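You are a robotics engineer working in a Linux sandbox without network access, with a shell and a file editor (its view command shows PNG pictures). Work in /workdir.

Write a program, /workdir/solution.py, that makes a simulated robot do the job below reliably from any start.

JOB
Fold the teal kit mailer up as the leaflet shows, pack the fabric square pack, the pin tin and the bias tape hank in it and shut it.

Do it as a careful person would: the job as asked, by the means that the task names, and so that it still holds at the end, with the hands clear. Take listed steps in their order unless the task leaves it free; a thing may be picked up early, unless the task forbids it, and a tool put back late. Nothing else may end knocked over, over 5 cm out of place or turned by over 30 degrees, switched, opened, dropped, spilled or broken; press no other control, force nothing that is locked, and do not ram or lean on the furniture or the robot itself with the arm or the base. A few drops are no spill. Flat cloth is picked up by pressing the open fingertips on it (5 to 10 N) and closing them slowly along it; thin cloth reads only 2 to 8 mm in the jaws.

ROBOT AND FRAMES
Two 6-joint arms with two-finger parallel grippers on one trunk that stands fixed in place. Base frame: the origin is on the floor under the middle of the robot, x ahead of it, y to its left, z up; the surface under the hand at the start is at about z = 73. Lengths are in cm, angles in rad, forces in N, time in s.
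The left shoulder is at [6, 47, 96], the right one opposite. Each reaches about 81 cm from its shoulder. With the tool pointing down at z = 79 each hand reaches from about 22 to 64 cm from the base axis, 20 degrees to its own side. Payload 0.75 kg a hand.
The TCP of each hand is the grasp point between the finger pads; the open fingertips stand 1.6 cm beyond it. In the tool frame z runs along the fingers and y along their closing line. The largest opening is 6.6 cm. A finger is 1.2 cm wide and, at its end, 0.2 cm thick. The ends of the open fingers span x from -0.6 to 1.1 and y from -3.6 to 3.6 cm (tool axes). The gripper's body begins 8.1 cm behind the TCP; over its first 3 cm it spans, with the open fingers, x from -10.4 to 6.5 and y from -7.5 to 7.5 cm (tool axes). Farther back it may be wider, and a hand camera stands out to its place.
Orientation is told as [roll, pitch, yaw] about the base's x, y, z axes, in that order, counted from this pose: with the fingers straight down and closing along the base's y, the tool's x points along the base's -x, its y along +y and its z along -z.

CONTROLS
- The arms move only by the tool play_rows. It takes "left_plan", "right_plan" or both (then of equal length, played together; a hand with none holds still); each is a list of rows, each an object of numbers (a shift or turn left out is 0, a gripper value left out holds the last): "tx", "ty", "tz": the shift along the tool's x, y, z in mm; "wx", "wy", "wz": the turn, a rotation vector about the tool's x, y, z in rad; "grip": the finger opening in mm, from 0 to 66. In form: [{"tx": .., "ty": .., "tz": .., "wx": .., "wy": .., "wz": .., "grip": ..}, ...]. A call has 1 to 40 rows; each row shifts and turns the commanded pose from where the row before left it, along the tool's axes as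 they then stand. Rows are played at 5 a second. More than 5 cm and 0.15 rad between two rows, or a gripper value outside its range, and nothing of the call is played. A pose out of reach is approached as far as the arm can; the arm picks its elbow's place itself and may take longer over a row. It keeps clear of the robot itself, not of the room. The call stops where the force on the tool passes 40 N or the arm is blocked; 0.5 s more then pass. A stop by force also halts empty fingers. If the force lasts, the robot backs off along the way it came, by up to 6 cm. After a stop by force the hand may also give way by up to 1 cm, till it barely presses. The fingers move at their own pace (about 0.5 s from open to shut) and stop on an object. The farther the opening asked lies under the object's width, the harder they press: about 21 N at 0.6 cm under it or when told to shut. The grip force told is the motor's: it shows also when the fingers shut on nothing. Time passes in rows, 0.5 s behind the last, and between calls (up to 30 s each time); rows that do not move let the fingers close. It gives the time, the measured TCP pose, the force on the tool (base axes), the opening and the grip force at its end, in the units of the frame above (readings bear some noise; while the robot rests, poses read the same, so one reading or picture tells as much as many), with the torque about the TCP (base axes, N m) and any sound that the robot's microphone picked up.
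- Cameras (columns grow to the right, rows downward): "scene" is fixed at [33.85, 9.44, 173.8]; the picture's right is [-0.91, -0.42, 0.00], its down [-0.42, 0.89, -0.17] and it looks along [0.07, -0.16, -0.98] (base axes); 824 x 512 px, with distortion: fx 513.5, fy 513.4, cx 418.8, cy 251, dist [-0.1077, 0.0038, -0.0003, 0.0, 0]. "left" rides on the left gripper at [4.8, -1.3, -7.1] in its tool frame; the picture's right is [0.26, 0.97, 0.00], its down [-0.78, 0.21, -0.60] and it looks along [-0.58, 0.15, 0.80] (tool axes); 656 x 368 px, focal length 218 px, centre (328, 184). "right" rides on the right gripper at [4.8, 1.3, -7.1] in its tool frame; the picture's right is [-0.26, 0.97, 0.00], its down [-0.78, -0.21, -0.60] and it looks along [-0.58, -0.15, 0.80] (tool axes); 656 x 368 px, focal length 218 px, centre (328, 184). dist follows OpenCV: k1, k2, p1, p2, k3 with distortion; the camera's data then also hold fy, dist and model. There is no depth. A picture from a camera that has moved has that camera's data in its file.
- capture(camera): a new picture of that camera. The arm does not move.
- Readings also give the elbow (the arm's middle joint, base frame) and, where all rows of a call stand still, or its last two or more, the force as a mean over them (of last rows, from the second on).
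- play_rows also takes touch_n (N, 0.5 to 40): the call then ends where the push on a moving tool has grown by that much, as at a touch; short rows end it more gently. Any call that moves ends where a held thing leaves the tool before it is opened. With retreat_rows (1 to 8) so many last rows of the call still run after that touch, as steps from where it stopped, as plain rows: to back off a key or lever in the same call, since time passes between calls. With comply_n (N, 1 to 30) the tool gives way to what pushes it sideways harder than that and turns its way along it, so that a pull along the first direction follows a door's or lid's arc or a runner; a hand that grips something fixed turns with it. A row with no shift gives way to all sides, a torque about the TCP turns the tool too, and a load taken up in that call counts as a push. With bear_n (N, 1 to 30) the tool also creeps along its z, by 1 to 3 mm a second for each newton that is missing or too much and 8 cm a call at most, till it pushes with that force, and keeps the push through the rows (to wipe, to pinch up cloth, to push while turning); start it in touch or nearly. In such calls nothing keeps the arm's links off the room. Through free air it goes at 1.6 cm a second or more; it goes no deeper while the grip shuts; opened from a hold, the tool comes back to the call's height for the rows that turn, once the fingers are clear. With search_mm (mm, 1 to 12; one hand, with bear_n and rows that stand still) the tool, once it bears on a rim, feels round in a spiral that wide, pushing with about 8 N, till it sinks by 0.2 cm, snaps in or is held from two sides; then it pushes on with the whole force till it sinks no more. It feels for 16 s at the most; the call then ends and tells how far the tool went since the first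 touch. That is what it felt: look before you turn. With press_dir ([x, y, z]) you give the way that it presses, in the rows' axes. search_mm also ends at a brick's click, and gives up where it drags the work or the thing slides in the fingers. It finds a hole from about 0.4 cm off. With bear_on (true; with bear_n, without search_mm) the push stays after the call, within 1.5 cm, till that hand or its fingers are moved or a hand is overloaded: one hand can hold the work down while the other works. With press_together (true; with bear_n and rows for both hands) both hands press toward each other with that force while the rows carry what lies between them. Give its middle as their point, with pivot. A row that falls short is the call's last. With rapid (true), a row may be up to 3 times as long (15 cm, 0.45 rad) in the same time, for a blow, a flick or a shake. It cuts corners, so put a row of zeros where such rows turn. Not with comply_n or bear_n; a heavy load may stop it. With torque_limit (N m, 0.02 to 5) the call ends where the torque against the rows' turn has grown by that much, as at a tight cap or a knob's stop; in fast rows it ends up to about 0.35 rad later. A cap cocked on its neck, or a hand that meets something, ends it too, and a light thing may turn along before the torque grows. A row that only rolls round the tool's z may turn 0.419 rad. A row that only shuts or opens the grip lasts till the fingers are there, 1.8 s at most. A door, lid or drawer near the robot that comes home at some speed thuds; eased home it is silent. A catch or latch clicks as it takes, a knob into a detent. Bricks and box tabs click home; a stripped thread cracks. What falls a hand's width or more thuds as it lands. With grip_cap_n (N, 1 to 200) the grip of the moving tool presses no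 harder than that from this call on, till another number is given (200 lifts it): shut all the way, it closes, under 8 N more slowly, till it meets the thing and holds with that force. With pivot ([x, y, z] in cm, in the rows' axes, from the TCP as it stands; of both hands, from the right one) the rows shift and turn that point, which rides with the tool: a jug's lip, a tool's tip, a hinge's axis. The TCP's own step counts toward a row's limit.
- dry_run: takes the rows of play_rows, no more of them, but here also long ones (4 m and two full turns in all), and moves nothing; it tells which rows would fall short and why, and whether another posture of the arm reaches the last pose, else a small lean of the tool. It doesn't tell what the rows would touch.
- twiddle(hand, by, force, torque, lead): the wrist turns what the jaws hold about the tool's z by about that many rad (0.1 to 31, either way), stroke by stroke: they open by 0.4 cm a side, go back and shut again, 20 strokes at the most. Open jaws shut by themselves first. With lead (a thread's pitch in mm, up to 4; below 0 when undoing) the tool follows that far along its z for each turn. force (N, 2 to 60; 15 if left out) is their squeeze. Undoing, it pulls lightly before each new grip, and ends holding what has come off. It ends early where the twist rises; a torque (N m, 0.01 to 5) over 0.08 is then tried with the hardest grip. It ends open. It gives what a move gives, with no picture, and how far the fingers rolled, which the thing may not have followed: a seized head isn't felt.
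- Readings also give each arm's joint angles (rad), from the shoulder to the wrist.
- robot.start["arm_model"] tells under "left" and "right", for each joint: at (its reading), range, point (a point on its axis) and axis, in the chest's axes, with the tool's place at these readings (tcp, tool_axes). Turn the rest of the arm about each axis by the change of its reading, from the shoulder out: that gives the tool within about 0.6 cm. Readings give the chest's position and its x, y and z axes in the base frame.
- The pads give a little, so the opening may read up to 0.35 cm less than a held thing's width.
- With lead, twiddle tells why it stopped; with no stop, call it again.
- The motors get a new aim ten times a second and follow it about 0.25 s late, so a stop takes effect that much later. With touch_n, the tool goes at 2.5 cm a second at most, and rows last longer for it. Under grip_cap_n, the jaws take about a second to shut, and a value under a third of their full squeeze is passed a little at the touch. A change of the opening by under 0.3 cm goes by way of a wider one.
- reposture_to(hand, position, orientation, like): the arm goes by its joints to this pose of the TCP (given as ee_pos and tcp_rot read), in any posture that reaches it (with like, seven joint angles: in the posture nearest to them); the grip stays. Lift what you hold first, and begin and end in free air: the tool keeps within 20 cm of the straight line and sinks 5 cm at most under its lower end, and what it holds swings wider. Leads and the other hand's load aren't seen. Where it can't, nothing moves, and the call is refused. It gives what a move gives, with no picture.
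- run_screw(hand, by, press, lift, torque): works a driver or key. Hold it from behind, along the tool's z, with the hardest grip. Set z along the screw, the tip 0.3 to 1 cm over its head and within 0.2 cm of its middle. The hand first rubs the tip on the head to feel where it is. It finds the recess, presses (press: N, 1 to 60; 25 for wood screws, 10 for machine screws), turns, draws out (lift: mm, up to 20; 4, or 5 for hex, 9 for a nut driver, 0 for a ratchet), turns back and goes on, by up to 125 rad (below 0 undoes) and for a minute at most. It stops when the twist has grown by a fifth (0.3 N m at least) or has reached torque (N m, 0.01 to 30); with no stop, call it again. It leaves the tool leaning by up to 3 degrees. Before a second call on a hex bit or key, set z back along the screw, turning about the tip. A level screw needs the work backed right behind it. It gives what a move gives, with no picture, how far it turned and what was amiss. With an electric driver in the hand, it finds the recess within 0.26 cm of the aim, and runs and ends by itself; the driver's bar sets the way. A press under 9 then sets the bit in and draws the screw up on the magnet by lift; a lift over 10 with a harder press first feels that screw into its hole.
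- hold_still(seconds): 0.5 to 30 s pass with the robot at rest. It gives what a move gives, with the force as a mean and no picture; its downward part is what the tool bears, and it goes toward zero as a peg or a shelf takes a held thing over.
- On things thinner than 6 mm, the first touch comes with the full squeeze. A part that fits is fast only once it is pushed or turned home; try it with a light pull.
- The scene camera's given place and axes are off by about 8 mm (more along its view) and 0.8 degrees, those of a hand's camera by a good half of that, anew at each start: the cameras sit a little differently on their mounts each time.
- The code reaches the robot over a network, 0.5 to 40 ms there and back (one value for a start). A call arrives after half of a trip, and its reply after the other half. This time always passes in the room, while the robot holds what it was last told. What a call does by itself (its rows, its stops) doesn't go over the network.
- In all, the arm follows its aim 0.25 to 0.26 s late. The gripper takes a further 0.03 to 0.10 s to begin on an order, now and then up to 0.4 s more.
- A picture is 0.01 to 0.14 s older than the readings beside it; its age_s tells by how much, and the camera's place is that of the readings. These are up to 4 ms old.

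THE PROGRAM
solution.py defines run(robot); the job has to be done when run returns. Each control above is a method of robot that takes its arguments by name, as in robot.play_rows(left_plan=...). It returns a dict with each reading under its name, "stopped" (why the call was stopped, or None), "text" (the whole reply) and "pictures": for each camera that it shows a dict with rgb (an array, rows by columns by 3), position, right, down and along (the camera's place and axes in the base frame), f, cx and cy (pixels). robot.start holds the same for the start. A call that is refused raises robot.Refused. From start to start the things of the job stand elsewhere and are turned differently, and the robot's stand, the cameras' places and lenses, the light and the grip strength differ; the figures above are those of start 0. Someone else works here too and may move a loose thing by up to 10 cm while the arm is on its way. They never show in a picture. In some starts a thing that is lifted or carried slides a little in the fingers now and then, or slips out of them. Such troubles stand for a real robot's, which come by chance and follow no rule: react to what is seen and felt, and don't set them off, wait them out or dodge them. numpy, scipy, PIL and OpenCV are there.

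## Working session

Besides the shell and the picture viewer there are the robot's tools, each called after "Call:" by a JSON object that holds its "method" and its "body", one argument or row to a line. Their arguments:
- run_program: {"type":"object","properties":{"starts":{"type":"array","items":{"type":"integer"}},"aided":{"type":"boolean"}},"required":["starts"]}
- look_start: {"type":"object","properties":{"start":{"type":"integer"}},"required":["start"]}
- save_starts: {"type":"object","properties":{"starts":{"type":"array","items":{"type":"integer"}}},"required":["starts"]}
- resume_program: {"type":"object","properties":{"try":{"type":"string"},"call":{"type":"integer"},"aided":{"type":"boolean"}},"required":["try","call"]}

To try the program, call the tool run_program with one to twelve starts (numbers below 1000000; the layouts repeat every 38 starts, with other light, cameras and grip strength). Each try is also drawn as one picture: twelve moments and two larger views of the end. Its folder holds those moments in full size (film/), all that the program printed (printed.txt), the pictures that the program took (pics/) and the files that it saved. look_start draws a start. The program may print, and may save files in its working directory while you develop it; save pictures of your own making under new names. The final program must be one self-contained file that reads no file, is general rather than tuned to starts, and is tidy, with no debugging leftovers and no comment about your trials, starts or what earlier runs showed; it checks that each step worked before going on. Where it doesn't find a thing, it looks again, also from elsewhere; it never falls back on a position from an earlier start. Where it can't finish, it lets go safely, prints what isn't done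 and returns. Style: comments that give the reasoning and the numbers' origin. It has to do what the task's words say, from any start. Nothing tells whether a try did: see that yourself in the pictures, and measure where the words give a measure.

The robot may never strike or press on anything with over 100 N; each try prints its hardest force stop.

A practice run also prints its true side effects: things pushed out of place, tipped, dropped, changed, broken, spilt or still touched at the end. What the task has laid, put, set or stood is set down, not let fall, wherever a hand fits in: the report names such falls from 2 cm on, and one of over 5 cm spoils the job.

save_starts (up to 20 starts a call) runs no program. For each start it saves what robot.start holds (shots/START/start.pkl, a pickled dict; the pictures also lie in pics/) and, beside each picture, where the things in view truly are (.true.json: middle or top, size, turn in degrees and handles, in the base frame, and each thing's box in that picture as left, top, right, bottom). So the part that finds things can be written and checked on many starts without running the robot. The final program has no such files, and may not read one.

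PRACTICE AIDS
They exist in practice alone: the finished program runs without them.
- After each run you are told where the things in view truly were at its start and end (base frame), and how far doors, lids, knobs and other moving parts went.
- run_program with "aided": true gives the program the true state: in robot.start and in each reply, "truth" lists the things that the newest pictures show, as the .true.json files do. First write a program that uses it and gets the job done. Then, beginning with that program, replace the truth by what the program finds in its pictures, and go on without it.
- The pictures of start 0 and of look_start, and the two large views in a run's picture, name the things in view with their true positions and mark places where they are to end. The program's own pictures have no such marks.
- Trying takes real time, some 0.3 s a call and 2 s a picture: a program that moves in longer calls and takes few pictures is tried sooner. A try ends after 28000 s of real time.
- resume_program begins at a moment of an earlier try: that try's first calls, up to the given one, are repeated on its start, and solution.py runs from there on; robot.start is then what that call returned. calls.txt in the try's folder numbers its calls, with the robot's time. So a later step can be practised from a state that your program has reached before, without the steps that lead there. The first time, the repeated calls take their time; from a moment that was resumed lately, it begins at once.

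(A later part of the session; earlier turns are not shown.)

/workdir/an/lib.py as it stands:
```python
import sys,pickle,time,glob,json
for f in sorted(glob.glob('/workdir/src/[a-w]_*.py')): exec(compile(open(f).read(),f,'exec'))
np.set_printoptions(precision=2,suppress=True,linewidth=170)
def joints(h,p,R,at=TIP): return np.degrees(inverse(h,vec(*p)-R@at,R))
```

```bash
cd /workdir; cat src/g_fold.py
```

```text
# ---------------------------------------------------------------- fingers on panels

WIDE = 6.2  # an opening that leaves the fingers room to give either way


def finger(sign, grip):
    """The end of one finger's pad; with sign 0, the middle between both."""
    return TIP + Y * sign * grip / 2


def tip_drop(axes):
    """How far the lowest corner of a fingertip, 1.2 by 0.2 cm, lies under its middle."""
    return .55 * abs(axes[2, 0]) + .2 * abs(axes[2, 1])


def rest_after(peak):
    """Where a crease comes to rest after being bent to this angle, as measured on ears and walls."""
    return max(0., .6 * (peak - 16.5))


def between(first, last, step):
    return np.linspace(first, last, 2 + int(abs(last - first) / step))


def spot(rig, name, flat, folds={}):
    """A point of a panel and the panel's axes in the mailer's frame, with some creases changed."""
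    rotations, shifts = place_panels(np.zeros(3), np.eye(3), with_folds(rig.tracker.angles(), folds))
    return rotations[INDEX[name]] @ vec(*flat) + shifts[INDEX[name]], rotations[INDEX[name]]


def drawn_back(way, distance):
    return way.but(point=way.point - distance * way.axes[:, 2], push=(0, 0, 0))


def graze(rig, way, name, flat, gap=0.):
    """The waypoint whose working finger, with its tip over this point of a panel, lies against its outer face."""
    point, axes = spot(rig, name, (*flat, 0), way.folds)
    depth = np.arange(0, 6.6, .1)[:, None]
    outline = np.vstack([np.hstack([k * (.55 + .34 * depth), sign * (.2 + .4 * depth), -depth])
                         for k in (1, -1) for sign in ((np.sign(way.at[1]), 0) if way.at[1] else (1, -1))])
    outline = outline @ way.axes.T @ axes
    over = ((outline + (*flat, 0)) @ RIM_NORMALS[INDEX[name]].T - RIM_OFFSETS[INDEX[name]]).max(1) < 0
    return way.but(point=point - (outline[over | (np.tile(depth[:, 0], 4) == 0), 2].max() + gap) * axes[:, 2])


def push_ways(rig, side, name, table, driven=None, grip=SHUT, sign=0):
    """A fingertip goes behind a panel, takes it round to a peak angle and lets it come back.
    Each row of the table gives an angle of the driven crease, the point of the panel, and the hand's attitude."""
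    driven, table = driven or name, np.array(table, float)
    start, peak = rig.tracker.angle(driven), table[-1, 0]
    rest = max(start, rest_after(peak))
    steps = [(start, 1.), *((angle, 0.) for angle in (*between(start, peak, 12), *between(peak, rest, 20)[1:])), (rest, 1.)]
    rows = [[np.interp(angle, table[:, 0], column) for column in table.T[1:]] for angle, _ in steps]
    ways = [Way((0, 0, 0), attitude(*row[2:]), grip, finger(sign, grip), folds={driven: angle}, touching=(name,))
            for (angle, _), row in zip(steps, rows)]
    for planned in (False, True):
        ways = rig.plan(side, ways, rig.spheres(OTHER[side])) if planned else ways
        ways = [graze(rig, way, name, row[:2], gap) for way, row, (_, gap) in zip(ways, rows, steps)]
    return [drawn_back(ways[0], 4), *ways, drawn_back(ways[-1], 5)]


def follow(rig, side, ways):
    rig.reach(side, ways[0])
    for first in range(1, len(ways), rig.chunk):
        rig.move(side, *ways[first:first + rig.chunk], step=1.2, free=first + rig.chunk >= len(ways))


def let_go(rig, side, grip=None, distance=3.):
    point, axes = rig.where(side, meant=True)
    rig.move(side, Way(point), *[Way(point, grip=grip)] * 3, Way(point - distance * axes[:, 2]), step=1.2, free=True)


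def lift(rig, side, name, along, yaw, width, inset=.1, tilt=52, slant=0):
    """Raise a panel that lies flat or nearly so. One fingertip presses on the crease, the other finger closes
    on the panel's cut edge, and the hand tilts about the crease. Friction takes the edge along."""
    panel, start = PANELS[INDEX[name]], rig.tracker.angle(name)
    ajar = start > 10
    # On a flat panel the outer tip must reach down to the table; an edge that is ajar stands higher on its pad.
    level, setback = (0., .35) if ajar else (-np.degrees(CARD / width), inset)
    span = width * cosd(start) + setback + .15 * ajar
    upright = turn(Y, slant) @ attitude(yaw)
    point = panel.hinge + along * np.abs(panel.axis) - setback * panel.outward + (CARD / 2 + tip_drop(upright)) * Z
    inner = -np.sign(attitude(yaw)[:, 1] @ panel.outward)

    def way(angle, grip, opening, press):
        return Way(point, turn(panel.axis, angle) @ upright, grip, finger(inner, opening), -press * Z)

    opening = min(OPEN, span + .7)
    down = way(level, opening, opening, 0)
    rig.reach(side, drawn_back(down, 2 + width * sind(start)), drawn_back(down, .6))
    rig.move(side, down, down.but(push=-16 * Z), step=.4)
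    back = rest_after(start + tilt) - start + 5
    rig.move(side, *[way(level, SHUT, span, 16)] * 6, grip_cap_n=12 if ajar else 9)
    rig.move(side, *[way(angle, SHUT, span, 16) for angle in (*between(level, tilt, 5), *between(tilt, back, 10))])
    end = way(back, OPEN, OPEN, 0)
    rig.move(side, drawn_back(end, .3), drawn_back(end, .3), drawn_back(end, 5), grip_cap_n=200, free=True)


def moved_with(rig, way, pose):
    """Where a waypoint gets to, in the mailer's present frame, if it rides with the mailer to this pose."""
    origin, basis = rig.tracker.frame()
    rotation = basis.T @ turn(Z, pose[2])
    return way.but(point=basis.T @ (vec(*pose[:2], origin[2]) - origin) + rotation @ way.point, axes=rotation @ way.axes)


def carry(rig, side, way, pose):
    """Slide the mailer to a pose, by a hand that has hold of it at this waypoint."""
    start = rig.tracker.pose()
    rig.move(side, *[moved_with(rig, way, start + share * (pose - start)) for share in np.linspace(0, 1, 7)[1:]], step=1)
    rig.tracker.state[Tracker.POSE.start + np.array([0, 1, 5])] = pose


def drag(rig, pose):
    """The pads grip the card better than the table does, so two fingertips on the base take the blank along."""
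    way = Way((0, -3, CARD), attitude(), WIDE)
    rig.reach('right', drawn_back(way, 1))
    rig.move('right', way, way.but(push=-10 * Z), step=.5)
    carry(rig, 'right', way.but(push=-10 * Z), vec(*pose))
    let_go(rig, 'right')


def hold_flap(rig):
    """Two left fingertips press the left flap down, just beyond where the ears land when the walls fold over."""
    axes = attitude(90, 0, 31)
    way = Way((0, 15.7, CARD + tip_drop(axes)), axes, WIDE)
    rig.reach('left', drawn_back(way, 5), drawn_back(way, 1))
    rig.move('left', way, way.but(push=-20 * Z), step=.5)


def wall_grip(side):
    s = SIDES[side]
    return Way((-5.65, 3 * s, 3.6), attitude(-90 * s, 0, 30 * s), SHUT, push=-8 * Z, folds={'front': 90}, touching=('front',))


def hold_wall(rig, side):
    """Pinch the front wall from above. That holds the mailer down and still, and keeps the wall upright."""
    way = wall_grip(side)
    fork = way.but(point=way.point - 2.5 * cosd(rig.tracker.angle('front')) * X, grip=4., push=(0, 0, 0))
    rig.reach(side, drawn_back(fork, 5.5))
    rig.move(side, fork, *[way.but(grip=grip, push=(0, 0, 0)) for grip in (2.5, 1.2, SHUT, SHUT)], way, step=1.2)


def back_wall_ways(rig):
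    """The back wall has no free edge, so the finger hooks under the right wing and takes the lid over."""
    return push_ways(rig, 'right', 'right wing', [(25, 18.7, -11.8, 90, 0, -65), (60, 18.7, -11.3, 90, 18, -52),
                                                  (100, 18.7, -11, 90, 25, -35), (170, 17.5, -10, 90, 10, -25)], 'back')


def front_wall_ways(rig):
    return push_ways(rig, 'right', 'front', [(35, -10.9, 0, 90, 0, -10), (90, -10.3, 0, 90, -5, -10),
                                             (167, -10.3, 0, 90, -22, -10)], grip=3.6, sign=1)


def ear_ways(rig, side, wall):
    s = SIDES[side]
    if wall == 'front':
        table = [(0, -9, 13, -90, -8, 35), (70, -9, 13, -70, -5, 35), (135, -9, 13, -40, 5, 35)]
    else:
        table = [(0, 6.7, 13.1, -90, 27, 35), (50, 6.7, 13.1, -70, 18, 35), (80, 7.5, 13.1, -55, 0, 38), (135, 7.7, 13.1, -55, -22, 35)]
    return push_ways(rig, side, f'{side} {wall} ear', [(a, u, s * v, s * yaw, du, s * dv) for a, u, v, yaw, du, dv in table])


# ---------------------------------------------------------------- the rolled side walls

class Roll:
    """The side flap is a chain of three panels: outer wall, top strip and inner wall."""
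    LENGTH = 5.97  # of the inner wall

    def __init__(self, rig, side, yaw=180, slant=-14):
        self.rig, self.side, self.s = rig, side, SIDES[side]
        self.names = tuple(f'{side} {part}' for part in ('outer', 'top', 'inner'))
        self.upright = turn(Y, slant) @ attitude(yaw)
        self.inside = -np.sign(self.upright[1, 1]) * self.s  # which finger is the nearer to the mailer's middle

    def way(self, angles, distance, lean, grip, sign=0, height=0., press=0.):
        """A fingertip at this distance along the inner wall and this height off its middle plane."""
        folds = dict(zip(self.names, angles))
        point = spot(self.rig, self.names[2], (0, self.s * (16.4 + distance), CARD / 2 + height), folds)[0]
        return Way(point, turn(X, -self.s * lean) @ self.upright, grip, finger(sign, grip), -press * Z, folds, self.names)

    def crease_ways(self, peak=138, raised=92):
        """A fresh crease is four times as stiff as a bent one, so the outer and the inner crease are each
        bent on their own first. Otherwise the first to give would take all the bend."""
        start = self.rig.tracker.angle(self.names[2])
        hand = min(90, start + 40)

        def closing(angle, room=0.):
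            grip = CARD + (self.LENGTH - 4.2) * sind(hand - angle) + 2 * room
            return self.way((0, 0, angle), 4.2, 90 - hand, grip, self.inside, CARD / 2 + room)

        def pinched(outer, total, distance=4.2, press=0.):
            return self.way((outer, 0, total - outer), distance, 90 - total, SHUT, press=press)

        def pushing(angle):
            grip = CARD + (self.LENGTH - 4.2) * sind(angle - 90) + np.interp(angle, (90, 105), (.2, .8))
            return self.way((0, 0, angle), 4.2, 0, grip, -self.inside, -CARD / 2 - .1 * sind(angle - 90))

        rest = rest_after(raised)
        end = pinched(rest, 90, 3.6).but(grip=3.5)
        return [drawn_back(closing(start, .7), 5), closing(start, .7), *map(closing, between(start, hand, 8)),
                *(pinched(0, angle, press=3) for angle in (hand, *between(hand, 90, 10))),
                *map(pushing, (*between(90, peak, 8), *between(peak, 90, 20))),
                pinched(0, 90, 3.6).but(grip=1.), *[pinched(0, 90, 3.6)] * 2,
                *(pinched(angle, 90, 3.6) for angle in (*between(0, raised, 12), *between(raised, rest, 20))),
                end, end, drawn_back(end, 5)]

    def fork(self, angles, distance, lean, gap=0., room=0.):
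        """One fingertip on the inner wall's back, the other finger behind the outer wall."""
        way = self.way(angles, distance, lean, WIDE, self.inside, -CARD / 2 - .1 - gap)
        corners = [spot(self.rig, name, (0, self.s * v, CARD / 2), way.folds)[0]
                   for name, v in zip(self.names, (9.3, 15.65, 16.4))]
        profile = np.vstack([np.linspace(*corners[:2], 60), corners[2]]) - way.point
        along = unit(way.axes[:, 2] * [0, 1, 1])
        widths = -self.inside * profile[profile @ along < 0] @ way.axes[:, 1]
        grip = min(WIDE, widths.max(initial=0) + CARD / 2 + room) if len(widths) else WIDE
        return way.but(grip=grip, at=finger(self.inside, grip))

    def roll_ways(self):
        outer, top, inner = map(self.rig.tracker.angle, self.names)
        return [self.fork(*row) for row in (
            ((outer, top, inner), 4.3, 45, 2, 3), ((outer, top, inner), 4.3, 45, .3, 3), ((58, 3, 75), 4.3, 45, 0, 3),
            ((66, 5, 88), 4.3, 45, 0, 1.5), ((75, 6, 100), 4.3, 38), ((83, 8, 114), 4.2, 20), ((87, 16, 129), 4.2, 5),
            ((88, 45, 118), 4, 0), ((89, 75, 103), 3.5, 0))]
```

```bash
cd /workdir; cat src/c_vision.py src/w_tmp.py src/x_dev.py exp/common.py
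```

```text
# ---------------------------------------------------------------- seeing

class View:
    """One picture with its camera's data, white-balanced on the table."""

    def __init__(self, name, reply):
        self.name, self.data = name, reply['pictures'][name]
        self.eye = np.array(self.data['position'], float)
        axes = np.stack([self.data[k] for k in ('right', 'down', 'along')], 1)
        self.axes = Rotation.from_matrix(axes).as_matrix()
        self.joints = read_joints(name, reply) if name in SIDES else None
        rgb = self.data['rgb'].astype(np.float32)
        # The table is the largest thing that is bright in all three colours. It is cream, not grey.
        dimmest = rgb.min(2)
        table = (dimmest >= np.percentile(dimmest, 80)) & (dimmest <= np.percentile(dimmest, 95))
        self.rgb = rgb / np.maximum(np.median(rgb[table], 0), 60) * np.float32([1, .97, .88])
        red, green = cv2.GaussianBlur(self.rgb, (0, 0), .6).transpose(2, 0, 1)[:2]
        self.teal = (green - red) / (green + red + .15)  # about 0.3 on the card, under 0.05 elsewhere
        self.red = red

    def pixels(self, pose, points):
        """Pixel coordinates and depth of points, seen from the pose (axes, eye)."""
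        local = (points - pose[1]) @ pose[0]
        depth = local[..., 2]
        x, y = (local[..., k] / np.maximum(depth, .5) for k in (0, 1))
        data = self.data
        if 'dist' in data:
            k1, k2, p1, p2, k3 = data['dist']
            r2 = np.minimum(x * x + y * y, 1.5)
            radial = 1 + k1 * r2 + k2 * r2 ** 2 + k3 * r2 ** 3
            x, y = (x * radial + 2 * p1 * x * y + p2 * (r2 + 2 * x * x),
                    y * radial + 2 * p2 * x * y + p1 * (r2 + 2 * y * y))
        return np.stack([data['cx'] + data['f'] * x, data['cy'] + data.get('fy', data['f']) * y], -1) - .5, depth

    def sample(self, image, pixels, outside=0.):
        return map_coordinates(image, [pixels[..., 1], pixels[..., 0]], order=1, cval=outside)

    def votes(self):
        """1 on card, -1 on anything else that is bright, 0 on the dark robot, which may hide either."""
        return np.where(self.teal > .15, 1, np.where(self.red > .45, -1, 0)).astype(np.float32)

    def find_edges(self, pixels, normals, reach):
        """Along each normal, the offset (px) of the sharpest step from teal to something lighter."""
        steps = np.arange(-np.ceil(reach.max()) - 2, np.ceil(reach.max()) + 2.1, .5)
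        lines = pixels[:, None] + steps[None, :, None] * normals[:, None]
        teal, red = self.sample(self.teal, lines, np.nan), self.sample(self.red, lines, np.nan)
        lighter = (red[:, 8:] > red[:, :-8] + .05) & (red[:, 8:] > .36)  # the fingers are darker than 0.36
        drop = np.where(lighter & (teal[:, :-8] > .15), teal[:, :-8] - teal[:, 8:], 0)
        drop *= np.clip(1.2 - .5 * (steps[4:-4] / reach[:, None]) ** 2, 0, 1) * (np.abs(steps[4:-4]) <= reach[:, None])
        best, rows = drop.argmax(1), np.arange(len(pixels))
        # Blur mixes colours linearly, so the edge lies where green minus red is at half height.
        window = self.sample(self.rgb[..., 1] - self.rgb[..., 0], lines[rows[:, None], best[:, None] + np.arange(9)])
        share = np.clip((window - window[:, -1:]) / np.maximum(window[:, :1] - window[:, -1:], 1e-3), 0, 1)
        return steps[best] + .5 * (share.sum(1) - .5), drop[rows, best] > .13


class Tracker:
    """Kalman filter over all that the pictures of the mailer tell.

    The motors' readings are off by a constant angle in each joint, which puts the fingertips
    up to 1 cm from where they are read, and the cameras sit askew. The blank's outline is known,
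    so each picture of it corrects these errors along with its own pose and crease angles.
    Lengths are in cm and angles in degrees.
    """
    JOINTS = {'right': slice(0, 6), 'left': slice(6, 12)}
    MOUNT = {'right': slice(12, 18), 'left': slice(18, 24), 'scene': slice(24, 30)}
    JITTER = slice(30, 36)  # what one picture's camera pose has beyond the model
    POSE = slice(36, 42)    # x, y, z, roll, pitch, yaw of the mailer
    CREASES = 42            # then one angle for each panel

    def __init__(self):
        hand_mount, scene_mount = [.3] * 3 + [.3] * 3, [.8] * 3 + [1.2] * 3
        spread = [1.6] * 12 + hand_mount * 2 + scene_mount + [0] * 6 + [0, 0, .01, .02, .02, 0] + [.1] * len(PANELS)
        self.cov = np.diag(np.square(spread)) + 1e-8 * np.eye(len(spread))
        self.state = np.zeros(len(spread))
        self.state[self.POSE] = 33, -15, TABLE_Z, 0, 0, 0
        self.samples = edge_samples()

    def offsets(self, side):
        return np.radians(self.state[self.JOINTS[side]])

    def frame(self, state=None):
        pose = (self.state if state is None else state)[self.POSE]
        return pose[:3].copy(), turn(Z, pose[5]) @ turn(Y, pose[4]) @ turn(X, pose[3])

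    def pose(self):
        return self.state[self.POSE][[0, 1, 5]]

    def angle(self, name):
        return self.state[self.CREASES + INDEX[name]]

    def angles(self):
        return self.state[self.CREASES:].copy()

    def doubt(self, name):
        return np.sqrt(self.cov.diagonal()[self.CREASES + INDEX[name]])

    def placed(self, state=None):
        state = self.state if state is None else state
        return place_panels(*self.frame(state), state[self.CREASES:])

    def reset(self, i, value, spread):
        self.state[i] = value
        self.cov[i, :] = self.cov[:, i] = 0
        self.cov[i, i] = spread ** 2

    def expect(self, name, angle, spread):
        self.reset(self.CREASES + INDEX[name], angle, spread)

    def loosen(self, shift, yaw):
        """The mailer may have slid."""
        for i, spread in zip((0, 1, 5), (shift, shift, yaw)):
            self.cov[self.POSE.start + i, self.POSE.start + i] += spread ** 2

    def camera(self, view, state=None):
        """The camera's true axes and place, and the axes of the joints that carry it."""
        state = self.state if state is None else state
        axes, eye, joints = view.axes, view.eye, None
        if view.name in SIDES:
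            tcp, tool = forward(view.name, view.joints)[:2]
            true_tcp, true_tool, *joints = forward(view.name, view.joints + np.radians(state[self.JOINTS[view.name]]))
            axes, eye = true_tool @ tool.T @ axes, true_tcp + true_tool @ tool.T @ (eye - tcp)
        error = state[self.MOUNT[view.name]] + state[self.JITTER]
        return axes @ spin(np.radians(error[:3])), eye + axes @ error[3:], joints

    def visible_edges(self, view, state):
        """The samples at which the picture should show teal ending: panel, flat point, flat way outward."""
        axes, eye, _ = self.camera(view, state)
        placed = self.placed(state)
        owner, flat, normal, cut = self.samples
        rotation, shift = placed[0][owner], placed[1][owner]
        sight = flat - np.einsum('nji,nj->ni', rotation, eye - shift)
        distance = np.linalg.norm(sight, axis=1)
        sight /= distance[:, None]
        along = np.cross(Z, normal)
        across = np.cross(along, sight)
        across /= np.linalg.norm(across, axis=1)[:, None] + 1e-9
        across *= np.where((across * normal).sum(1) < 0, -1, 1)[:, None]
        # Only the card's faces are teal, its cut edges are brown. A crease is rounded.
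        flat = flat + CARD / 2 * np.where(cut[:, None], -np.sign(sight[:, 2:]) * Z, across)
        points = np.einsum('nij,nj->ni', rotation, flat) + shift
        outward = np.einsum('nij,nj->ni', rotation, across)
        hits = cast_rays(placed, eye, points, .15)
        hits[owner, np.arange(len(owner))] = np.inf
        hidden = hits.min(0) < 1 - .5 / distance
        pixel = distance / view.data['f']
        clear = np.isinf(cast_rays(placed, eye, points + outward * (.2 + 2 * pixel)[:, None], .1).min(0))
        brown = cut & (-(sight * normal).sum(1) * CARD > 2.2 * pixel)
        broad = ~cut | (np.abs(sight[:, 2]) > .12)
        pixels, depth = view.pixels((axes, eye), points)
        inside = (depth > 3) & (pixels > 4).all(1) & (pixels < np.array(view.teal.shape[::-1]) - 5).all(1)
        keep = inside & ~hidden & (clear | brown) & broad & (np.abs((sight * along).sum(1)) < .95)
        return owner[keep], flat[keep], across[keep], along[keep]

    def predict(self, view, state, owner, flat, across, along):
        """Pixels and picture normals of edge samples, and how the state moves them along those normals."""
        axes, eye, joints = self.camera(view, state)
        rotations, shifts = self.placed(state)
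        points, across, along = (np.einsum('nij,nj->ni', rotations[owner], k) for k in (flat, across, along))
        points = points + shifts[owner]
        pixels = view.pixels((axes, eye), points)[0]
        slope = np.stack([view.pixels((axes, eye), points + .01 * k)[0] - pixels for k in (X, Y, Z)], 2) / .01
        normals = np.einsum('nij,nj->ni', slope, along)[:, ::-1] * [1, -1]
        normals /= np.linalg.norm(normals, axis=1)[:, None]
        normals *= np.sign(np.einsum('ni,nij,nj->n', normals, slope, across))[:, None]
        pull = np.einsum('ni,nij->nj', normals, slope)
        moment = np.cross(points, pull)

        def swing(pivots, directions):
            return np.radians(moment @ directions.T - pull @ np.cross(directions, pivots).T)

        jacobian = np.zeros((len(points), len(state)))
        jacobian[:, self.MOUNT[view.name]] = jacobian[:, self.JITTER] = -np.hstack([swing(eye, axes.T), pull @ axes])
        if joints:
            jacobian[:, self.JOINTS[view.name]] = -swing(*joints)
        jacobian[:, self.POSE] = np.hstack([pull, swing(shifts[0], rotations[0].T)])
        pivots = np.einsum('nij,nj->ni', rotations, [p.hinge for p in PANELS]) + shifts
        directions = np.einsum('nij,nj->ni', rotations, [p.axis for p in PANELS])
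        jacobian[:, self.CREASES:] = swing(pivots, directions) * CARRIED_BY[owner]
        return pixels, normals, jacobian

    def update(self, view):
        """Fit the state to the picture's edges. Returns how many fit, and their share of those found."""
        for i, spread in zip(range(self.JITTER.start, self.JITTER.stop), [.12] * 3 + [.04] * 3):
            self.reset(i, 0, spread)
        state, cov, information = self.state.copy(), self.cov, np.linalg.inv(self.cov)
        fitting = found = np.zeros(0, bool)
        for widest in (40, 25, 15, 9, 5, 3, 3):
            edges = self.visible_edges(view, state)
            if len(edges[0]) < 20:
                return 0, 0.
            pixels, normals, jacobian = self.predict(view, state, *edges)
            reach = np.minimum(3 + 2.5 * np.sqrt((jacobian @ self.cov * jacobian).sum(1)), widest)
            offset, found = view.find_edges(pixels, normals, reach)
            target = pixels + offset[:, None] * normals
            for _ in range(3):
                pixels, normals, jacobian = self.predict(view, state, *edges)
                miss = ((target - pixels) * normals).sum(1)
                # Neighbouring samples share their errors, so each counts as a third of a measurement.
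                noise = np.hypot(reach / 5, .03 * np.linalg.norm(jacobian[:, self.POSE][:, :3], axis=1))
                weight = found / (1 + (miss / noise) ** 2) / (3 * noise ** 2)
                cov = np.linalg.inv(information + jacobian.T @ (weight[:, None] * jacobian))
                state = state + cov @ (jacobian.T @ (weight * miss) + information @ (self.state - state))
            fitting = found & (np.abs(miss) < 1.5 * noise)
        share = fitting.sum() / max(found.sum(), 1)
        if fitting.sum() >= 20 and share > .6:
            self.state, self.cov = state, cov
            self.state[self.JITTER] = 0
        return fitting.sum(), share

    def touch(self, side, joints, at, height):
        """A tool point is known to rest at this height over the table."""
        tcp, tool, points, axes = forward(side, joints + self.offsets(side))
        point, jacobian = tcp + tool @ at, np.zeros(len(self.state))
        jacobian[self.JOINTS[side]] = np.radians(np.cross(axes, point - points)[:, 2])
        miss, variance = TABLE_Z + height - point[2], jacobian @ self.cov @ jacobian + .06 ** 2
        if abs(miss) < .5:  # farther off, it is not there that the finger has stopped
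            gain = self.cov @ jacobian / variance
            self.state, self.cov = self.state + gain * miss, self.cov - np.outer(gain, gain) * variance

    def outlines(self, state):
        return [panel.corners @ rotation.T + shift for panel, rotation, shift in zip(PANELS, *self.placed(state))]

    def search_pose(self, view, yaws):
        """Find the mailer anywhere on the table by its silhouette in a picture from above."""
        cell, low, size = .5, vec(-10, -85), (260, 260)
        axes, eye, _ = self.camera(view)
        grid = np.dstack([low + cell * np.indices(size).transpose(1, 2, 0), np.full(size, TABLE_Z)])
        votes = view.sample(view.votes(), view.pixels((axes, eye), grid)[0])
        best = (-np.inf,)
        for yaw in yaws:
            state = self.state.copy()
            state[self.POSE.start + 5] = yaw
            shadows = [(eye + (c - eye) * (eye[2] - TABLE_Z) / (eye[2] - c[:, 2:]))[:, :2] for c in self.outlines(state)]
            corner, far = np.vstack(shadows).min(0), np.vstack(shadows).max(0)
            shape = np.zeros(((far - corner) / cell + 2).astype(int), np.float32)
            for shadow in shadows:
                cv2.fillConvexPoly(shape, ((shadow - corner)[:, ::-1] / cell * 16).astype(np.int32), 1, shift=4)
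            scores = cv2.matchTemplate(votes, shape, cv2.TM_CCORR)
            place = low + cell * np.array(np.unravel_index(scores.argmax(), scores.shape))
            best = max(best, (scores.max(), scores.max() / shape.sum(), *(self.pose()[:2] + place - corner), yaw))
        for i, value, spread in zip((0, 1, 5), best[2:], (2., 2., 4.)):
            self.reset(self.POSE.start + i, value, spread)
        return best[1]

    def agreement(self, view, state=None):
        """Pixels of card less pixels of table within the silhouette that the state gives."""
        state = self.state if state is None else state
        pose = self.camera(view, state)[:2]
        shape = np.zeros(view.teal.shape, np.uint8)
        for corners in self.outlines(state):
            pixels, depth = view.pixels(pose, corners)
            if depth.min() > 1:
                cv2.fillConvexPoly(shape, (pixels * 16).astype(np.int32), 1, shift=4)
        return view.votes()[shape > 0]



BASE = (np.zeros(3), np.eye(3))
def calibrate(rig):
    T = rig.tracker
    v = View('scene', rig.robot.start); T.search_pose(v, np.arange(-45, 46, 3)); T.update(v)
    for h in ('right', 'left'): T.update(View(h, rig.robot.start))
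    park = {h: Way((30, 40 * s if s < 0 else 30, 96), attitude(), OPEN) for h, s in SIDES.items()}
    rig.play({h: [w] for h, w in park.items()}, frame=BASE, free=True); rig.look('scene')
    c = T.frame()[0]
    for h, s in (('right', -1), ('left', 1)):
        for p, a in (((2, 12, 11), (0, 0, 35)), ((6, 10, 7), (70, 0, 10)), ((4, 14, 6), (-80, -10, 35)), ((3, 14, 6), (0, 15, 0))):
            R = attitude(a[0] * s, a[1], a[2] * s); q = c + vec(*p) * [1, s, 1]
            while joint_margin(h, q - R @ TIP, R) < .1 and np.linalg.norm((q - shoulder(h))[:2]) > 45: q = q + unit((shoulder(h) - q) * [1, 1, 0])
            rig.travel(h, Way(q, R), frame=BASE); rig.look(h)
        rig.travel(h, park[h], frame=BASE)
# ================= development only
import pickle, base64, zlib
np.set_printoptions(precision=2, suppress=True, linewidth=200)
def abbr(n): return ''.join(w[0] for w in n.split()).upper()
class Counter:
    def __init__(s, robot): s.r = robot; s.n = 0; s.start = robot.start; s.Refused = robot.Refused; s.log = []
    def __getattr__(s, k):
        def f(**kw):
            s.n += 1; r = getattr(s.r, k)(**kw); return r
        return f
class Dev(Rig):
    verbose = strict = True
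    def __init__(s, robot):
        super().__init__(Counter(robot)); s.last_tr = {}; s.views = []; s.saved = {}
        if CHECKPOINT:
            s.robot.n, s.tracker.state, s.tracker.cov, arms, extra = pickle.loads(zlib.decompress(base64.b64decode(CHECKPOINT)))
            for h in SIDES: s.arms[h].__dict__.update(arms[h])
            s.__dict__.update(extra)
    def take(s, r):
        return super().take(r)
    def mark(s, name=''):
        if name: print('==', name, 'call', s.robot.n)
        extra = {k: v for k, v in s.__dict__.items() if k not in ('robot', 'reply', 'tracker', 'arms', 'last_tr', 'views', 'saved', 'verbose', 'lack', 'blocks')}
        s.saved[s.robot.n] = base64.b64encode(zlib.compress(pickle.dumps((s.robot.n, s.tracker.state, s.tracker.cov, {h: {k: v for k, v in a.__dict__.items() if k != 'tracker'} for h, a in s.arms.items()}, extra)))).decode()
    def dump(s):
        pickle.dump(s.saved, open('marks.pkl', 'wb')); pickle.dump(s.views, open('views.pkl', 'wb'))
    def tr(s, r, full=False):
        o = ''
        for t in r.get('truth') or []:
            n = t['name'].replace('teal kit mailer', '').strip()
            if 'now' in t:
                n = abbr(n.replace('lid wing', 'wing').replace('outer wall', 'outer').replace('inner wall', 'inner').replace('wall top', 'top').replace(' wall', ''))
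                if abs(t['now'] - s.last_tr.get(n, 0)) > 1.5 or (full and abs(t['now']) > 1.5): o += f"{n}={t['now']:.0f} "; s.last_tr[n] = t['now']
            elif n == '':
                b = vec(*t['centre'], (t['yaw'] + 270) % 360 - 180, t['tilt'])
                if full or np.abs((b - s.last_tr.get('box', 0)) * [1, 1, 1, .15, .15]).max() > .16: o += f"|{b[0]:.1f} {b[1]:.1f} {b[2] - 73.1:.1f} y{b[3]:.0f} t{b[4]:.0f}| "; s.last_tr['box'] = b
        return o
    def play(s, paths, *a, **kw):
        ok = super().play(paths, *a, **kw); r = s.reply; B = s.tracker.frame()[1]
        notes = [l[:150] for l in r['text'].split('\n') if not any(k in l for k in ('ee_pos', 'tcp_rot', 'ft_force', 'moment', 'grip_w', 'finger_f', 'joint angles', 'joints allow', 'elbow:', 'chest', 'mean force', 'stops so far')) and not l.startswith('t: ')]
        if s.verbose or notes or not ok:
            for h, w in paths.items():
                at = w[-1].at; f = lambda v, n=1: ','.join(f'{k:.{n}f}' for k in v)
                print(s.robot.n, h[0], f(s.where(h, at)[0]), 'e', f(B.T @ s.arms[h].error(at)), 'F', f(B.T @ vec(*r[h + '_ft_force']), 0), f"g{r[h + '_grip_width']:.2f}", *(['H', f(B.T @ vec(*r[OTHER[h] + '_ft_force']), 0)] if s.arms[OTHER[h]].push.any() else []), *notes, s.tr(r)); notes = []
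        s.mark()
        if not ok and s.strict: raise Unfinished('short')
        return ok
    def plan(s, *a, **k):
        w = super().plan(*a, **k); report(s, w); return w
    def view(s, cam):
        s.reply = {**s.reply, **s.robot.capture(camera=cam)}; v = View(cam, s.reply); s.views.append((s.robot.n, cam, {k: x for k, x in v.data.items() if k != 'rgb'}, {k: x for k, x in s.reply.items() if k != 'pictures'}, s.tracker.state.copy(), s.tracker.cov.astype(np.float32))); return v
    def est(s): return ' '.join(f"{abbr(p.name)}={s.tracker.angle(p.name):.0f}" + (f"~{s.tracker.doubt(p.name):.0f}" if s.tracker.doubt(p.name) > 3 else '') for p in PANELS[1:] if abs(s.tracker.angle(p.name)) > 1.5)
    def look(s, cam, *a, **kw):
        r = super().look(cam, *a, **kw)
        if s.verbose: print(s.robot.n, 'look', cam[0], r[0], f'{r[1]:.2f}', s.tracker.pose().round(1), s.est(), '/', s.tr(s.reply, True))
        s.mark(); return r
    def cheat(s):
        """hinge angles from the truth"""
        for p in PANELS[1:]:
            n = abbr(p.name)
            if n in s.last_tr and abs(s.last_tr[n] - s.tracker.angle(p.name)) > 2: s.tracker.expect(p.name, s.last_tr[n], 2)
def run(robot):
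    rig = Dev(robot)
    try: experiment(rig)
    except Unfinished as e: print('UNFINISHED', e)
    finally: rig.dump()
def truth_angle(rig, name):
    for t in rig.reply.get('truth') or []:
        if 'now' in t and t['name'].replace('teal kit mailer', '').strip().replace('lid wing', 'wing').replace('outer wall', 'outer').replace('inner wall', 'inner').replace('wall top', 'top').replace(' wall', '') == name: return t['now']
    return rig.last_tr.get(abbr(name), -1)

PARTS = ['f+'] * 18 + ['f-'] * 18 + ['rail'] * 10 + ['cam', 'mount', 'stalk'] + ['wrist'] * 3 + ['arm'] * 3 + ['j%d' % k for k in range(1, 7)] + ['span']
def report(rig, ways):
    L = rig.lack
    if L.max() > .6 and len(ways) > 1:
        o = {}
        for i, j in zip(*np.nonzero(L > .6)): o[PARTS[j]] = max(o.get(PARTS[j], (0,)), (L[i, j], i))
        print('   lack', *[f'{k}:{x:.1f}@{i}/{len(L)}' for k, (x, i) in o.items()])
def see(rig, shift=.4, yaw=2):
    rig.cheat(); rig.tracker.loosen(shift, yaw); rig.look('scene')
def park(rig, side):
    s = SIDES[side]; o, B = rig.tracker.frame()
    rig.reach(side, Way(B.T @ (vec(30, 42 * s if s < 0 else 30, 96) - o), B.T @ attitude(), OPEN))
```

```bash
cd /workdir; cat exp/e19.py exp/e20.py exp/e21.py; ls exp an runs | head -150; cat an/tw.py
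```

```text
def lifts(rig, name, *a, **k):
    for n in range(3):
        if rig.tracker.angle(name) > 26: break
        rig.verbose = False; lift(rig, 'right', name, *a, **k); rig.cheat(); rig.verbose = True; see(rig)
def experiment(rig):
    rig.verbose = False; R = 'right'
    if not CHECKPOINT: calibrate(rig)
    rig.verbose = True; rig.chunk = 5
    lifts(rig, 'back', -8.6, 77, 6.3, -.35); park(rig, R); see(rig)
    drag(rig, (37, -19, 0)); park(rig, R); see(rig, 1.5, 5); rig.mark('dragged')
    lifts(rig, 'front', -4, 90, 6.2)
    lifts(rig, 'left inner', 0, 0, 5.97, slant=-20); lifts(rig, 'right inner', 0, 0, 5.97)
    park(rig, R); see(rig); rig.mark('lifted')
    hold_flap(rig); follow(rig, R, back_wall_ways(rig)); see(rig); rig.mark('back')
    follow(rig, R, front_wall_ways(rig)); let_go(rig, 'left'); park(rig, 'left'); see(rig); rig.mark('front')
def experiment(rig):
    R = 'right'; rig.cheat(); rig.look('scene')
    hold_flap(rig); ways = front_wall_ways(rig)
    rig.reach(R, ways[0]); rig.move(R, *ways[1:6], step=1.2)
    for w in ways[6:12]: rig.move(R, w, step=1.2); print('   meant', w.folds)
    rig.move(R, *ways[12:], step=1.2); let_go(rig, 'left'); park(rig, 'left'); see(rig); rig.mark('front')
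    drag(rig, (37, -19, 0)); park(rig, R); see(rig, 1.5, 5); rig.mark('dragged')
    lift(rig, R, 'back', -8.6, 77, 6.3, -.35, tilt=30); see(rig)
def experiment(rig):
    R = 'right'; rig.tracker.expect('front', 70, 1); ways = front_wall_ways(rig)
    for k in range(2):
        for n in range(2): rig.take(rig.robot.hold_still(seconds=30)); print('held', rig.tr(rig.reply, True))
        rig.move(R, *ways[7:0:-1], step=1.2); rig.look('scene')
        rig.take(rig.robot.hold_still(seconds=30)); rig.look('scene')
        if k == 0: rig.move(R, *ways[2:9], step=1.2)
    rig.move(R, ways[0]); lift(rig, R, 'back', -10.5, 90, 6.02, .15, tilt=56); see(rig)
an:
cal.pkl
cal.py
carve.py
fr.py
fr2.py
fr3.py
half.json
kin.py
lay.py
lib.py
occ.npy
stiff.py
stiff2.py
t1.py
tips.py
tips2.py
top.py
tw.py
twin.py
vis.py

exp:
common.py
e10.py
e11.py
e12.py
e13.py
e14.py
e15.py
e16.py
e17.py
e18.py
e19.py
e2.py
e20.py
e21.py
e3.py
e4.py
e5.py
e6.py
e7.py
e8.py
e9.py
old_fold.py
roll.py

runs:
003_start0
004_start0
005_start0
006_start0
007_start16
008_start16
009_start16
010_start16
011_start16
012_start16
013_start16
014_start16
015_start16
016_start16
017_start16
018_start16
019_start16
020_start12
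020_start16
020_start18
021_start16
022_start16
023_start16
023_start18
024_start16
025_start16
026_start16
027_start15
028_start15
029_start15
030_start15
031_start15
032_start12
033_start12
034_start12
035_start12
036_start12
037_start12
038_start12
039_start12
040_start12
041_start12
042_start12
043_start12
044_start12
045_start12
046_start12
047_start12
048_start12
049_start12
050_start12
051_start12
052_start12
053_start12
import sys
exec(open('twin.py').read())
exec(open('../exp/common.py').read()); exec(open(f'../exp/{sys.argv[1]}.py').read())
if len(sys.argv)>4: PAR.update(eval(sys.argv[4]))
t0=time.time(); rig=Twin(eval(sys.argv[2]) if len(sys.argv)>2 else (33,-14,0),eval(sys.argv[3]) if len(sys.argv)>3 else {})
try: experiment(rig)
finally: rig.snap(); rig.save(); print('%.0f s'%(time.time()-t0))
```

View /workdir/start0/pics/000_scene.png

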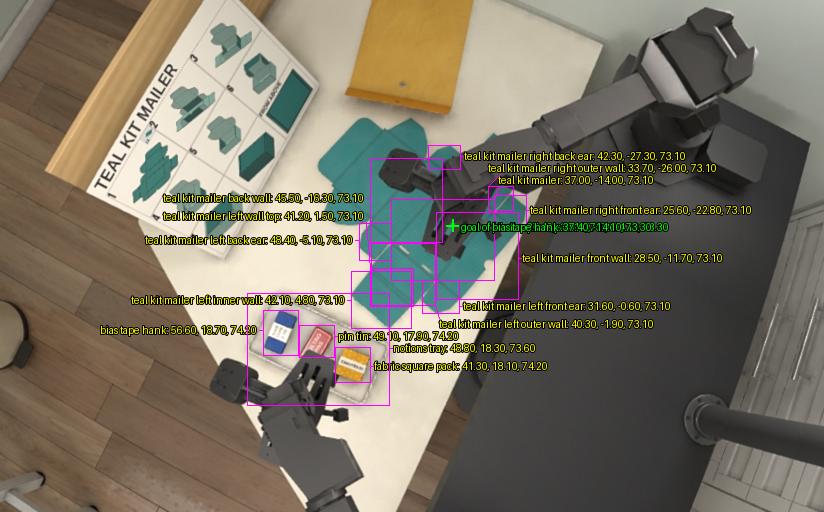

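```bash
cd /workdir; cat an/twin.py
```

```text
"""rough physics twin: floating compliant hands + creased card. Units: m inside, cm outside."""
from lib import *
import mujoco, itertools
from scipy.spatial import ConvexHull
def boxv(x,y,z): return np.array(list(itertools.product(x,y,z)),float)
def finger_hull(s): return np.array([(x,s*y,z) for z,xs,t in ((1.48,(-.1,.9),.18),(-5,(-2.4,3.),2.8),(-7.3,(-2.2,2.6),2.9)) for x in xs for y in (0,t)])
def hand_parts(s): return {'rail':boxv((-2.7,3.1),(-7.5,7.5),(-10.5,-7.3)),'cam':boxv((3,6.3),(-s*.2,-s*2.3),(-9.4,-7.1)),'mount':boxv((-11,-6),(-2.6,2.6),(-14,-9.6)),'stalk':boxv((-6,-2),(-1.7,1.7),(-13.7,-11)),'motor':boxv((-3,3),(-3,3),(-23,-10.5))}
def fmt(v): return ' '.join(f'{k:.5f}' for k in np.ravel(v))
PAR=dict(m=1.,k=13,mu_pad=.6,mu_table=.5,mu_card=.35,rho=.05)
def solid(p):
    c=p.corners.copy(); kids=[q for q in PANELS if q.parent==p.name]
    for i,v in enumerate(p.corners):
        if p.on_crease(v): c[i]+=p.outward*.05
        for q in kids:
            if abs((v-q.hinge)@q.outward)<.01: c[i]-=q.outward*.05
    return np.vstack([c+Z*.14,c-Z*.14])
def build(pose):
    A_=[];G={}
    def mesh(n,v,extra): A_.append(f'<mesh name="{n}" vertex="{fmt(v/100)}"/>'); G[n]=v; return f'<geom name="{n}" type="mesh" mesh="{n}" {extra}/>'
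    def body(p,org):
        n=p.name; o=p.hinge if p.parent else vec(0,0,0); area=ConvexHull(p.corners[:,:2]).volume
        s=f'<body name="{n}" pos="{fmt((o-org)/100)}">' if p.parent else f'<body name="{n}" pos="{fmt(vec(pose[0],pose[1],73)/100)}" euler="0 0 {pose[2]}"><freejoint/>'
        if p.parent:
            on=[c@p.axis for c in p.corners if p.on_crease(c)]; k=PAR['k']/100
            s+=f'<joint name="{n}" axis="{fmt(p.axis)}" range="-30 185" stiffness="{k}" damping="{k*.01}" armature="{2e-5}" solreflimit=".004 1" solimplimit=".99 .999 .001"/>'
        s+=mesh(n,solid(p)-o,f'mass="{area*PAR["rho"]/1000+.001}" friction="{PAR["mu_card"]}"')
        return s+''.join(body(q,o) for q in PANELS if q.parent==n)+'</body>'
    W=body(PANELS[0],vec(0,0,0))
    for h,s in SIDES.items():
        W+=f'<body name="{h}" pos="0 {s} 2" gravcomp="1"><freejoint name="{h}"/><inertial pos="0 0 0" mass="1" diaginertia=".01 .01 .01"/>'
        for n,v in hand_parts(s).items(): W+=mesh(h+':'+n,v,'friction=".5" priority="2"')
        for f in (1,-1): W+=f'<body gravcomp="1"><inertial pos="0 0 0" mass=".1" diaginertia="1e-4 1e-4 1e-4"/><joint name="{h}{f}" type="slide" axis="0 {f} 0" range="0 .034" damping="100"/>'+mesh(f'{h}:finger{f}',finger_hull(f),f'friction="{PAR["mu_pad"]}" priority="2"')+'</body>'
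        W+='</body>'
    ex=''.join(f'<exclude body1="{h} outer" body2="{h} inner"/>' for h in SIDES)
    xml=f'''<mujoco><option timestep=".001" cone="elliptic" impratio="10" integrator="implicitfast" noslip_iterations="2"/><default><geom solref=".003 1" solimp=".98 .999 .0005"/></default><asset>{''.join(A_)}</asset><worldbody>
    <geom name="table" type="plane" size="2 2 .1" pos="0 0 .7301" friction="{PAR['mu_table']}" priority="1"/>{mesh('plate',boxv((0,18),(-60,60),(79,83)),'').replace('type="mesh" mesh="plate"','type="box" size=".09 .6 .02" pos=".09 0 .81"')}{W}</worldbody><contact>{ex}</contact>
    <equality>{''.join(f'<joint joint1="{h}1" joint2="{h}-1" solref=".003 1" solimp=".99 .999 .001"/>' for h in SIDES)}</equality></mujoco>'''
    return mujoco.MjModel.from_xml_string(xml),G
def abbr(n): return ''.join(w[0] for w in n.split()).upper()
class FakeRobot:
    def __init__(s,rig): s.rig=rig
    def hold_still(s,seconds): s.rig.creep(seconds); return s.rig.reply
class Twin(Rig):
    verbose=True
    def __init__(s,pose,angles={}):
        s.m,s.G=build(pose); s.d=mujoco.MjData(s.m); s.tracker=Tracker(); s.blocks=[PLATE]; s.robot=FakeRobot(s); s.shots=[]; s.n=0; s.last={}; s.worst={}; s.latched=set(); s.cap=dict(left=21,right=21)
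        s.J=[s.m.joint(p.name).qposadr[0] for p in PANELS[1:]]; s.reply={'text':'','stopped':None}
        for h,k in SIDES.items():
            q=inverse(h,vec(30,35*k,96),attitude()); s.reply[h+'_joint angles']=np.insert(q*([-1,1,1,-1,1,-1] if k>0 else 1),2,0)
        s.arms={h:Arm(h,s.reply,s.tracker) for h in SIDES}; s.tgt={h:(*a.pose(),OPEN,np.zeros(3)) for h,a in s.arms.items()}
        for h,a in s.arms.items():
            p,R=a.pose(); s.d.joint(h).qpos[:]=[*p/100,*Rotation.from_matrix(R).as_quat(scalar_first=True)]
            for f in (1,-1): s.d.joint(f'{h}{f}').qpos[0]=.033
        for n,a in angles.items(): s.m.qpos_spring[s.J[INDEX[n]-1]]=s.d.qpos[s.J[INDEX[n]-1]]=np.radians(a)
        s.peak=np.array([angles.get(p.name,0)/.6+16.5 for p in PANELS[1:]]); s.JI=[s.m.joint(p.name).id for p in PANELS[1:]]; s.M=PAR['m']/100*np.array([np.ptp([c@p.axis for c in p.corners if p.on_crease(c)]) for p in PANELS[1:]])
        s.touch=set(); s.step(s.tgt,.3); s.look('scene')
    def creep(s,sec):
        s.step(s.tgt,.5); q=s.d.qpos[s.J]; el=q-s.m.qpos_spring[s.J]; s.m.qpos_spring[s.J]+=np.where(el>.3,el*.16*(1-np.exp(-sec/6)),0)
    def latch(s,side):
        s.latched.add(side)
        for n in ('outer','top','inner'):
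            j=s.m.joint(f'{side} {n}'); j.range[:]=np.radians([89.5,90.5])
    def step(s,new,T):
        n=int(T/.002); old=s.tgt; m,d=s.m,s.d; tw={h:rotvec_of(old[h][1].T@new[h][1]) for h in SIDES}
        for i in range(1,n+1):
            a=i/n
            for h in SIDES:
                b=d.body(h); R=b.xmat.reshape(3,3); j=d.joint(h); p=old[h][0]+a*(new[h][0]-old[h][0]); Rt=old[h][1]@spin(a*tw[h]); E=Rt@R.T
                push=old[h][3]+a*(new[h][3]-old[h][3]); F=1000*(p/100-j.qpos[:3])-70*j.qvel[:3]+push
                b.xfrc_applied[:]=[*F,*(20*vec(E[2,1]-E[1,2],E[0,2]-E[2,0],E[1,0]-E[0,1])-1.2*R@j.qvel[3:]+np.cross(R@TIP/100,push))]
                for f in (1,-1): k=d.joint(f'{h}{f}'); k.qfrc_applied[0]=np.clip(7000*(new[h][2]/200-k.qpos[0]-.003*(new[h][2]<.01)),-s.cap[h],21)*(.35 if abs(k.qvel[0])>.07 else 1)
            mujoco.mj_step(m,d,2)
            if i%5==0:
                s.peak=np.maximum(s.peak,np.degrees(d.qpos[s.J])); rest=.6*(s.peak-16.5); m.qpos_spring[s.J]=np.radians(rest); m.jnt_stiffness[s.JI]=s.M*np.interp(s.peak,(16.5,40),(1,.85))/np.radians(s.peak-rest)
        for c in d.contact:
            n1,n2=sorted((m.geom(c.geom1).name,m.geom(c.geom2).name),key=lambda x:':' not in x)
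            if ':' in n1 and not(n1[:5]==n2[:5] and ':' in n2): s.touch.add(f"{n1[0]}.{n1.split(':')[1].replace('finger','f').rstrip('-1')}>{abbr(n2) if n2 in INDEX else n2}")
            elif 'plate' in (n1,n2): s.touch.add('CARD>plate')
        s.tgt=new
    def play(s,paths,step=3.,free=False,frame=None,**o):
        frame=frame or s.tracker.frame(); st={h:s.arms[h].expand(w,frame,step) for h,w in paths.items()}; s.touch=set(); W={}; s.cap.update({h:min(21,o['grip_cap_n']) for h in paths} if 'grip_cap_n' in o else {})
        for k in range(max(map(len,st.values()))):
            new=dict(s.tgt)
            for h,t in st.items():
                new[h]=t[min(k,len(t)-1)]; a=s.arms[h]; a.row(*new[h]); q=a.goal; p,R=new[h][:2]
                pts=np.vstack([*hand_parts(SIDES[h]).values(),[TIP]])@R.T+p; pl=np.hypot(np.maximum(pts[:,0]-18,0),np.maximum(pts[:,2]-83,0)).min()
                w=W.setdefault(h,[9,99,99]); mg=np.minimum(q-JOINT_LOW,JOINT_HIGH-q)
                if mg.min()<w[0]: w[0]=mg.min(); s.worst[h]=mg.argmin()
                w[1]=min(w[1],np.degrees(q[4])); w[2]=min(w[2],pl)
            s.step(new,.15)
        s.step(s.tgt,.15); s.n+=1; note=''
        for h,a in s.arms.items():
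            b=s.d.body(h); a.read=inverse(h,b.xpos*100,b.xmat.reshape(3,3),a.goal); s.reply[h+'_grip_width']=s.d.joint(h+'1').qpos[0]*200; s.reply[h+'_ft_force']=-b.xfrc_applied[:3]
        for h,w in W.items():
            if w[0]<.03: note+=f' {h[0]}:LIMIT j{s.worst[h]} {np.degrees(w[0]):.0f}'
            if w[1]<12: note+=f' {h[0]}:PITCH {w[1]:.0f}'
            if w[2]<2.5: note+=f' {h[0]}:PLATE {w[2]:.1f}'
        if s.verbose or note:
            f=lambda v,n=1:','.join(f'{k:.{n}f}' for k in v)
            print(s.n,*[f"{h[0]} {f(s.where(h,w[-1].at)[0])} F {f(s.tracker.frame()[1].T@s.reply[h+'_ft_force'],0)}" for h,w in paths.items()],s.tr(),*sorted(s.touch),note)
        return True
    def plan(s,*a,**k):
        w=super().plan(*a,**k); report(s,w); return w
    def truth(s):
        b=s.d.body('base'); return np.r_[b.xpos*100,Rotation.from_matrix(b.xmat.reshape(3,3)).as_euler('xyz',degrees=True)],np.degrees(s.d.qpos[s.J])
    def tr(s):
        b,a=s.truth(); o=''
        for p,x in zip(PANELS[1:],a):
            if abs(x-s.last.get(p.name,0))>2.5: o+=f'{abbr(p.name)}={x:.0f} '; s.last[p.name]=x
        if np.abs((b-s.last.get(0,0))*[1,1,1,.15,.15,.15]).max()>.2: o+=f'|{b[0]:.1f} {b[1]:.1f} {b[2]-73:.1f} y{b[5]:.0f} t{np.hypot(b[3],b[4]):.0f}| '; s.last[0]=b
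        return o
    def look(s,cam=None,*a,**k):
        b,a=s.truth(); b[2:5]=73,0,0; s.tracker.state[Tracker.POSE]=b; s.tracker.state[Tracker.CREASES+1:]=a; return 100,1.
    def mark(s,name=''):
        if name: print('==',name)
    def cheat(s): s.look()
    def snap(s,views=((-35,25),(-100,15)),sc=9):
        ims=[]; c=s.truth()[0][:3]+vec(0,0,7)
        for az,el in views:
            e=vec(cosd(az)*cosd(el),sind(az)*cosd(el),sind(el)); r=unit(np.cross(Z,e)); up=np.cross(e,r); H,Wd=300,400; im=np.full((H,Wd,3),235,np.uint8); zb=np.full((H,Wd),-1e9); yy,xx=np.indices((H,Wd))
            for n,v in s.G.items():
                if n=='plate': continue
                b=s.d.body(s.m.geom(n).bodyid[0]); P=v@b.xmat.reshape(3,3).T+b.xpos*100-c; Q=np.stack([Wd/2+P@r*sc,H/2-P@up*sc,P@e*sc],1); hull=ConvexHull(Q)
                col=vec(170,170,40) if n in INDEX else vec(90,90,200) if n[0]=='r' else vec(200,120,90)
                for t,eq in zip(hull.simplices,hull.equations):
                    if eq[2]<.01: continue
                    mk=np.zeros((H,Wd),np.uint8); cv2.fillConvexPoly(mk,Q[t,:2].round().astype(np.int32),1); i=np.nonzero(mk); z=np.clip(-(eq[0]*xx[i]+eq[1]*yy[i]+eq[3])/eq[2],Q[t,2].min(),Q[t,2].max()); ok=z>zb[i]; i=(i[0][ok],i[1][ok]); zb[i]=z[ok]; im[i]=col*(.6+.4*(eq[:3]@vec(.45,-.7,.55)))
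            cv2.putText(im,str(s.n),(3,14),0,.5,(0,0,0)); ims.append(im)
        s.shots+=ims
    def save(s,cols=4):
        L=s.shots+[s.shots[0]*0]*(-len(s.shots)%cols); cv2.imwrite('/workdir/tmp/a.png',np.vstack([np.hstack(L[i:i+cols]) for i in range(0,len(L),cols)]))
CHECKPOINT=True
def truth_angle(rig,name): return rig.truth()[1][INDEX[name]-1]
```

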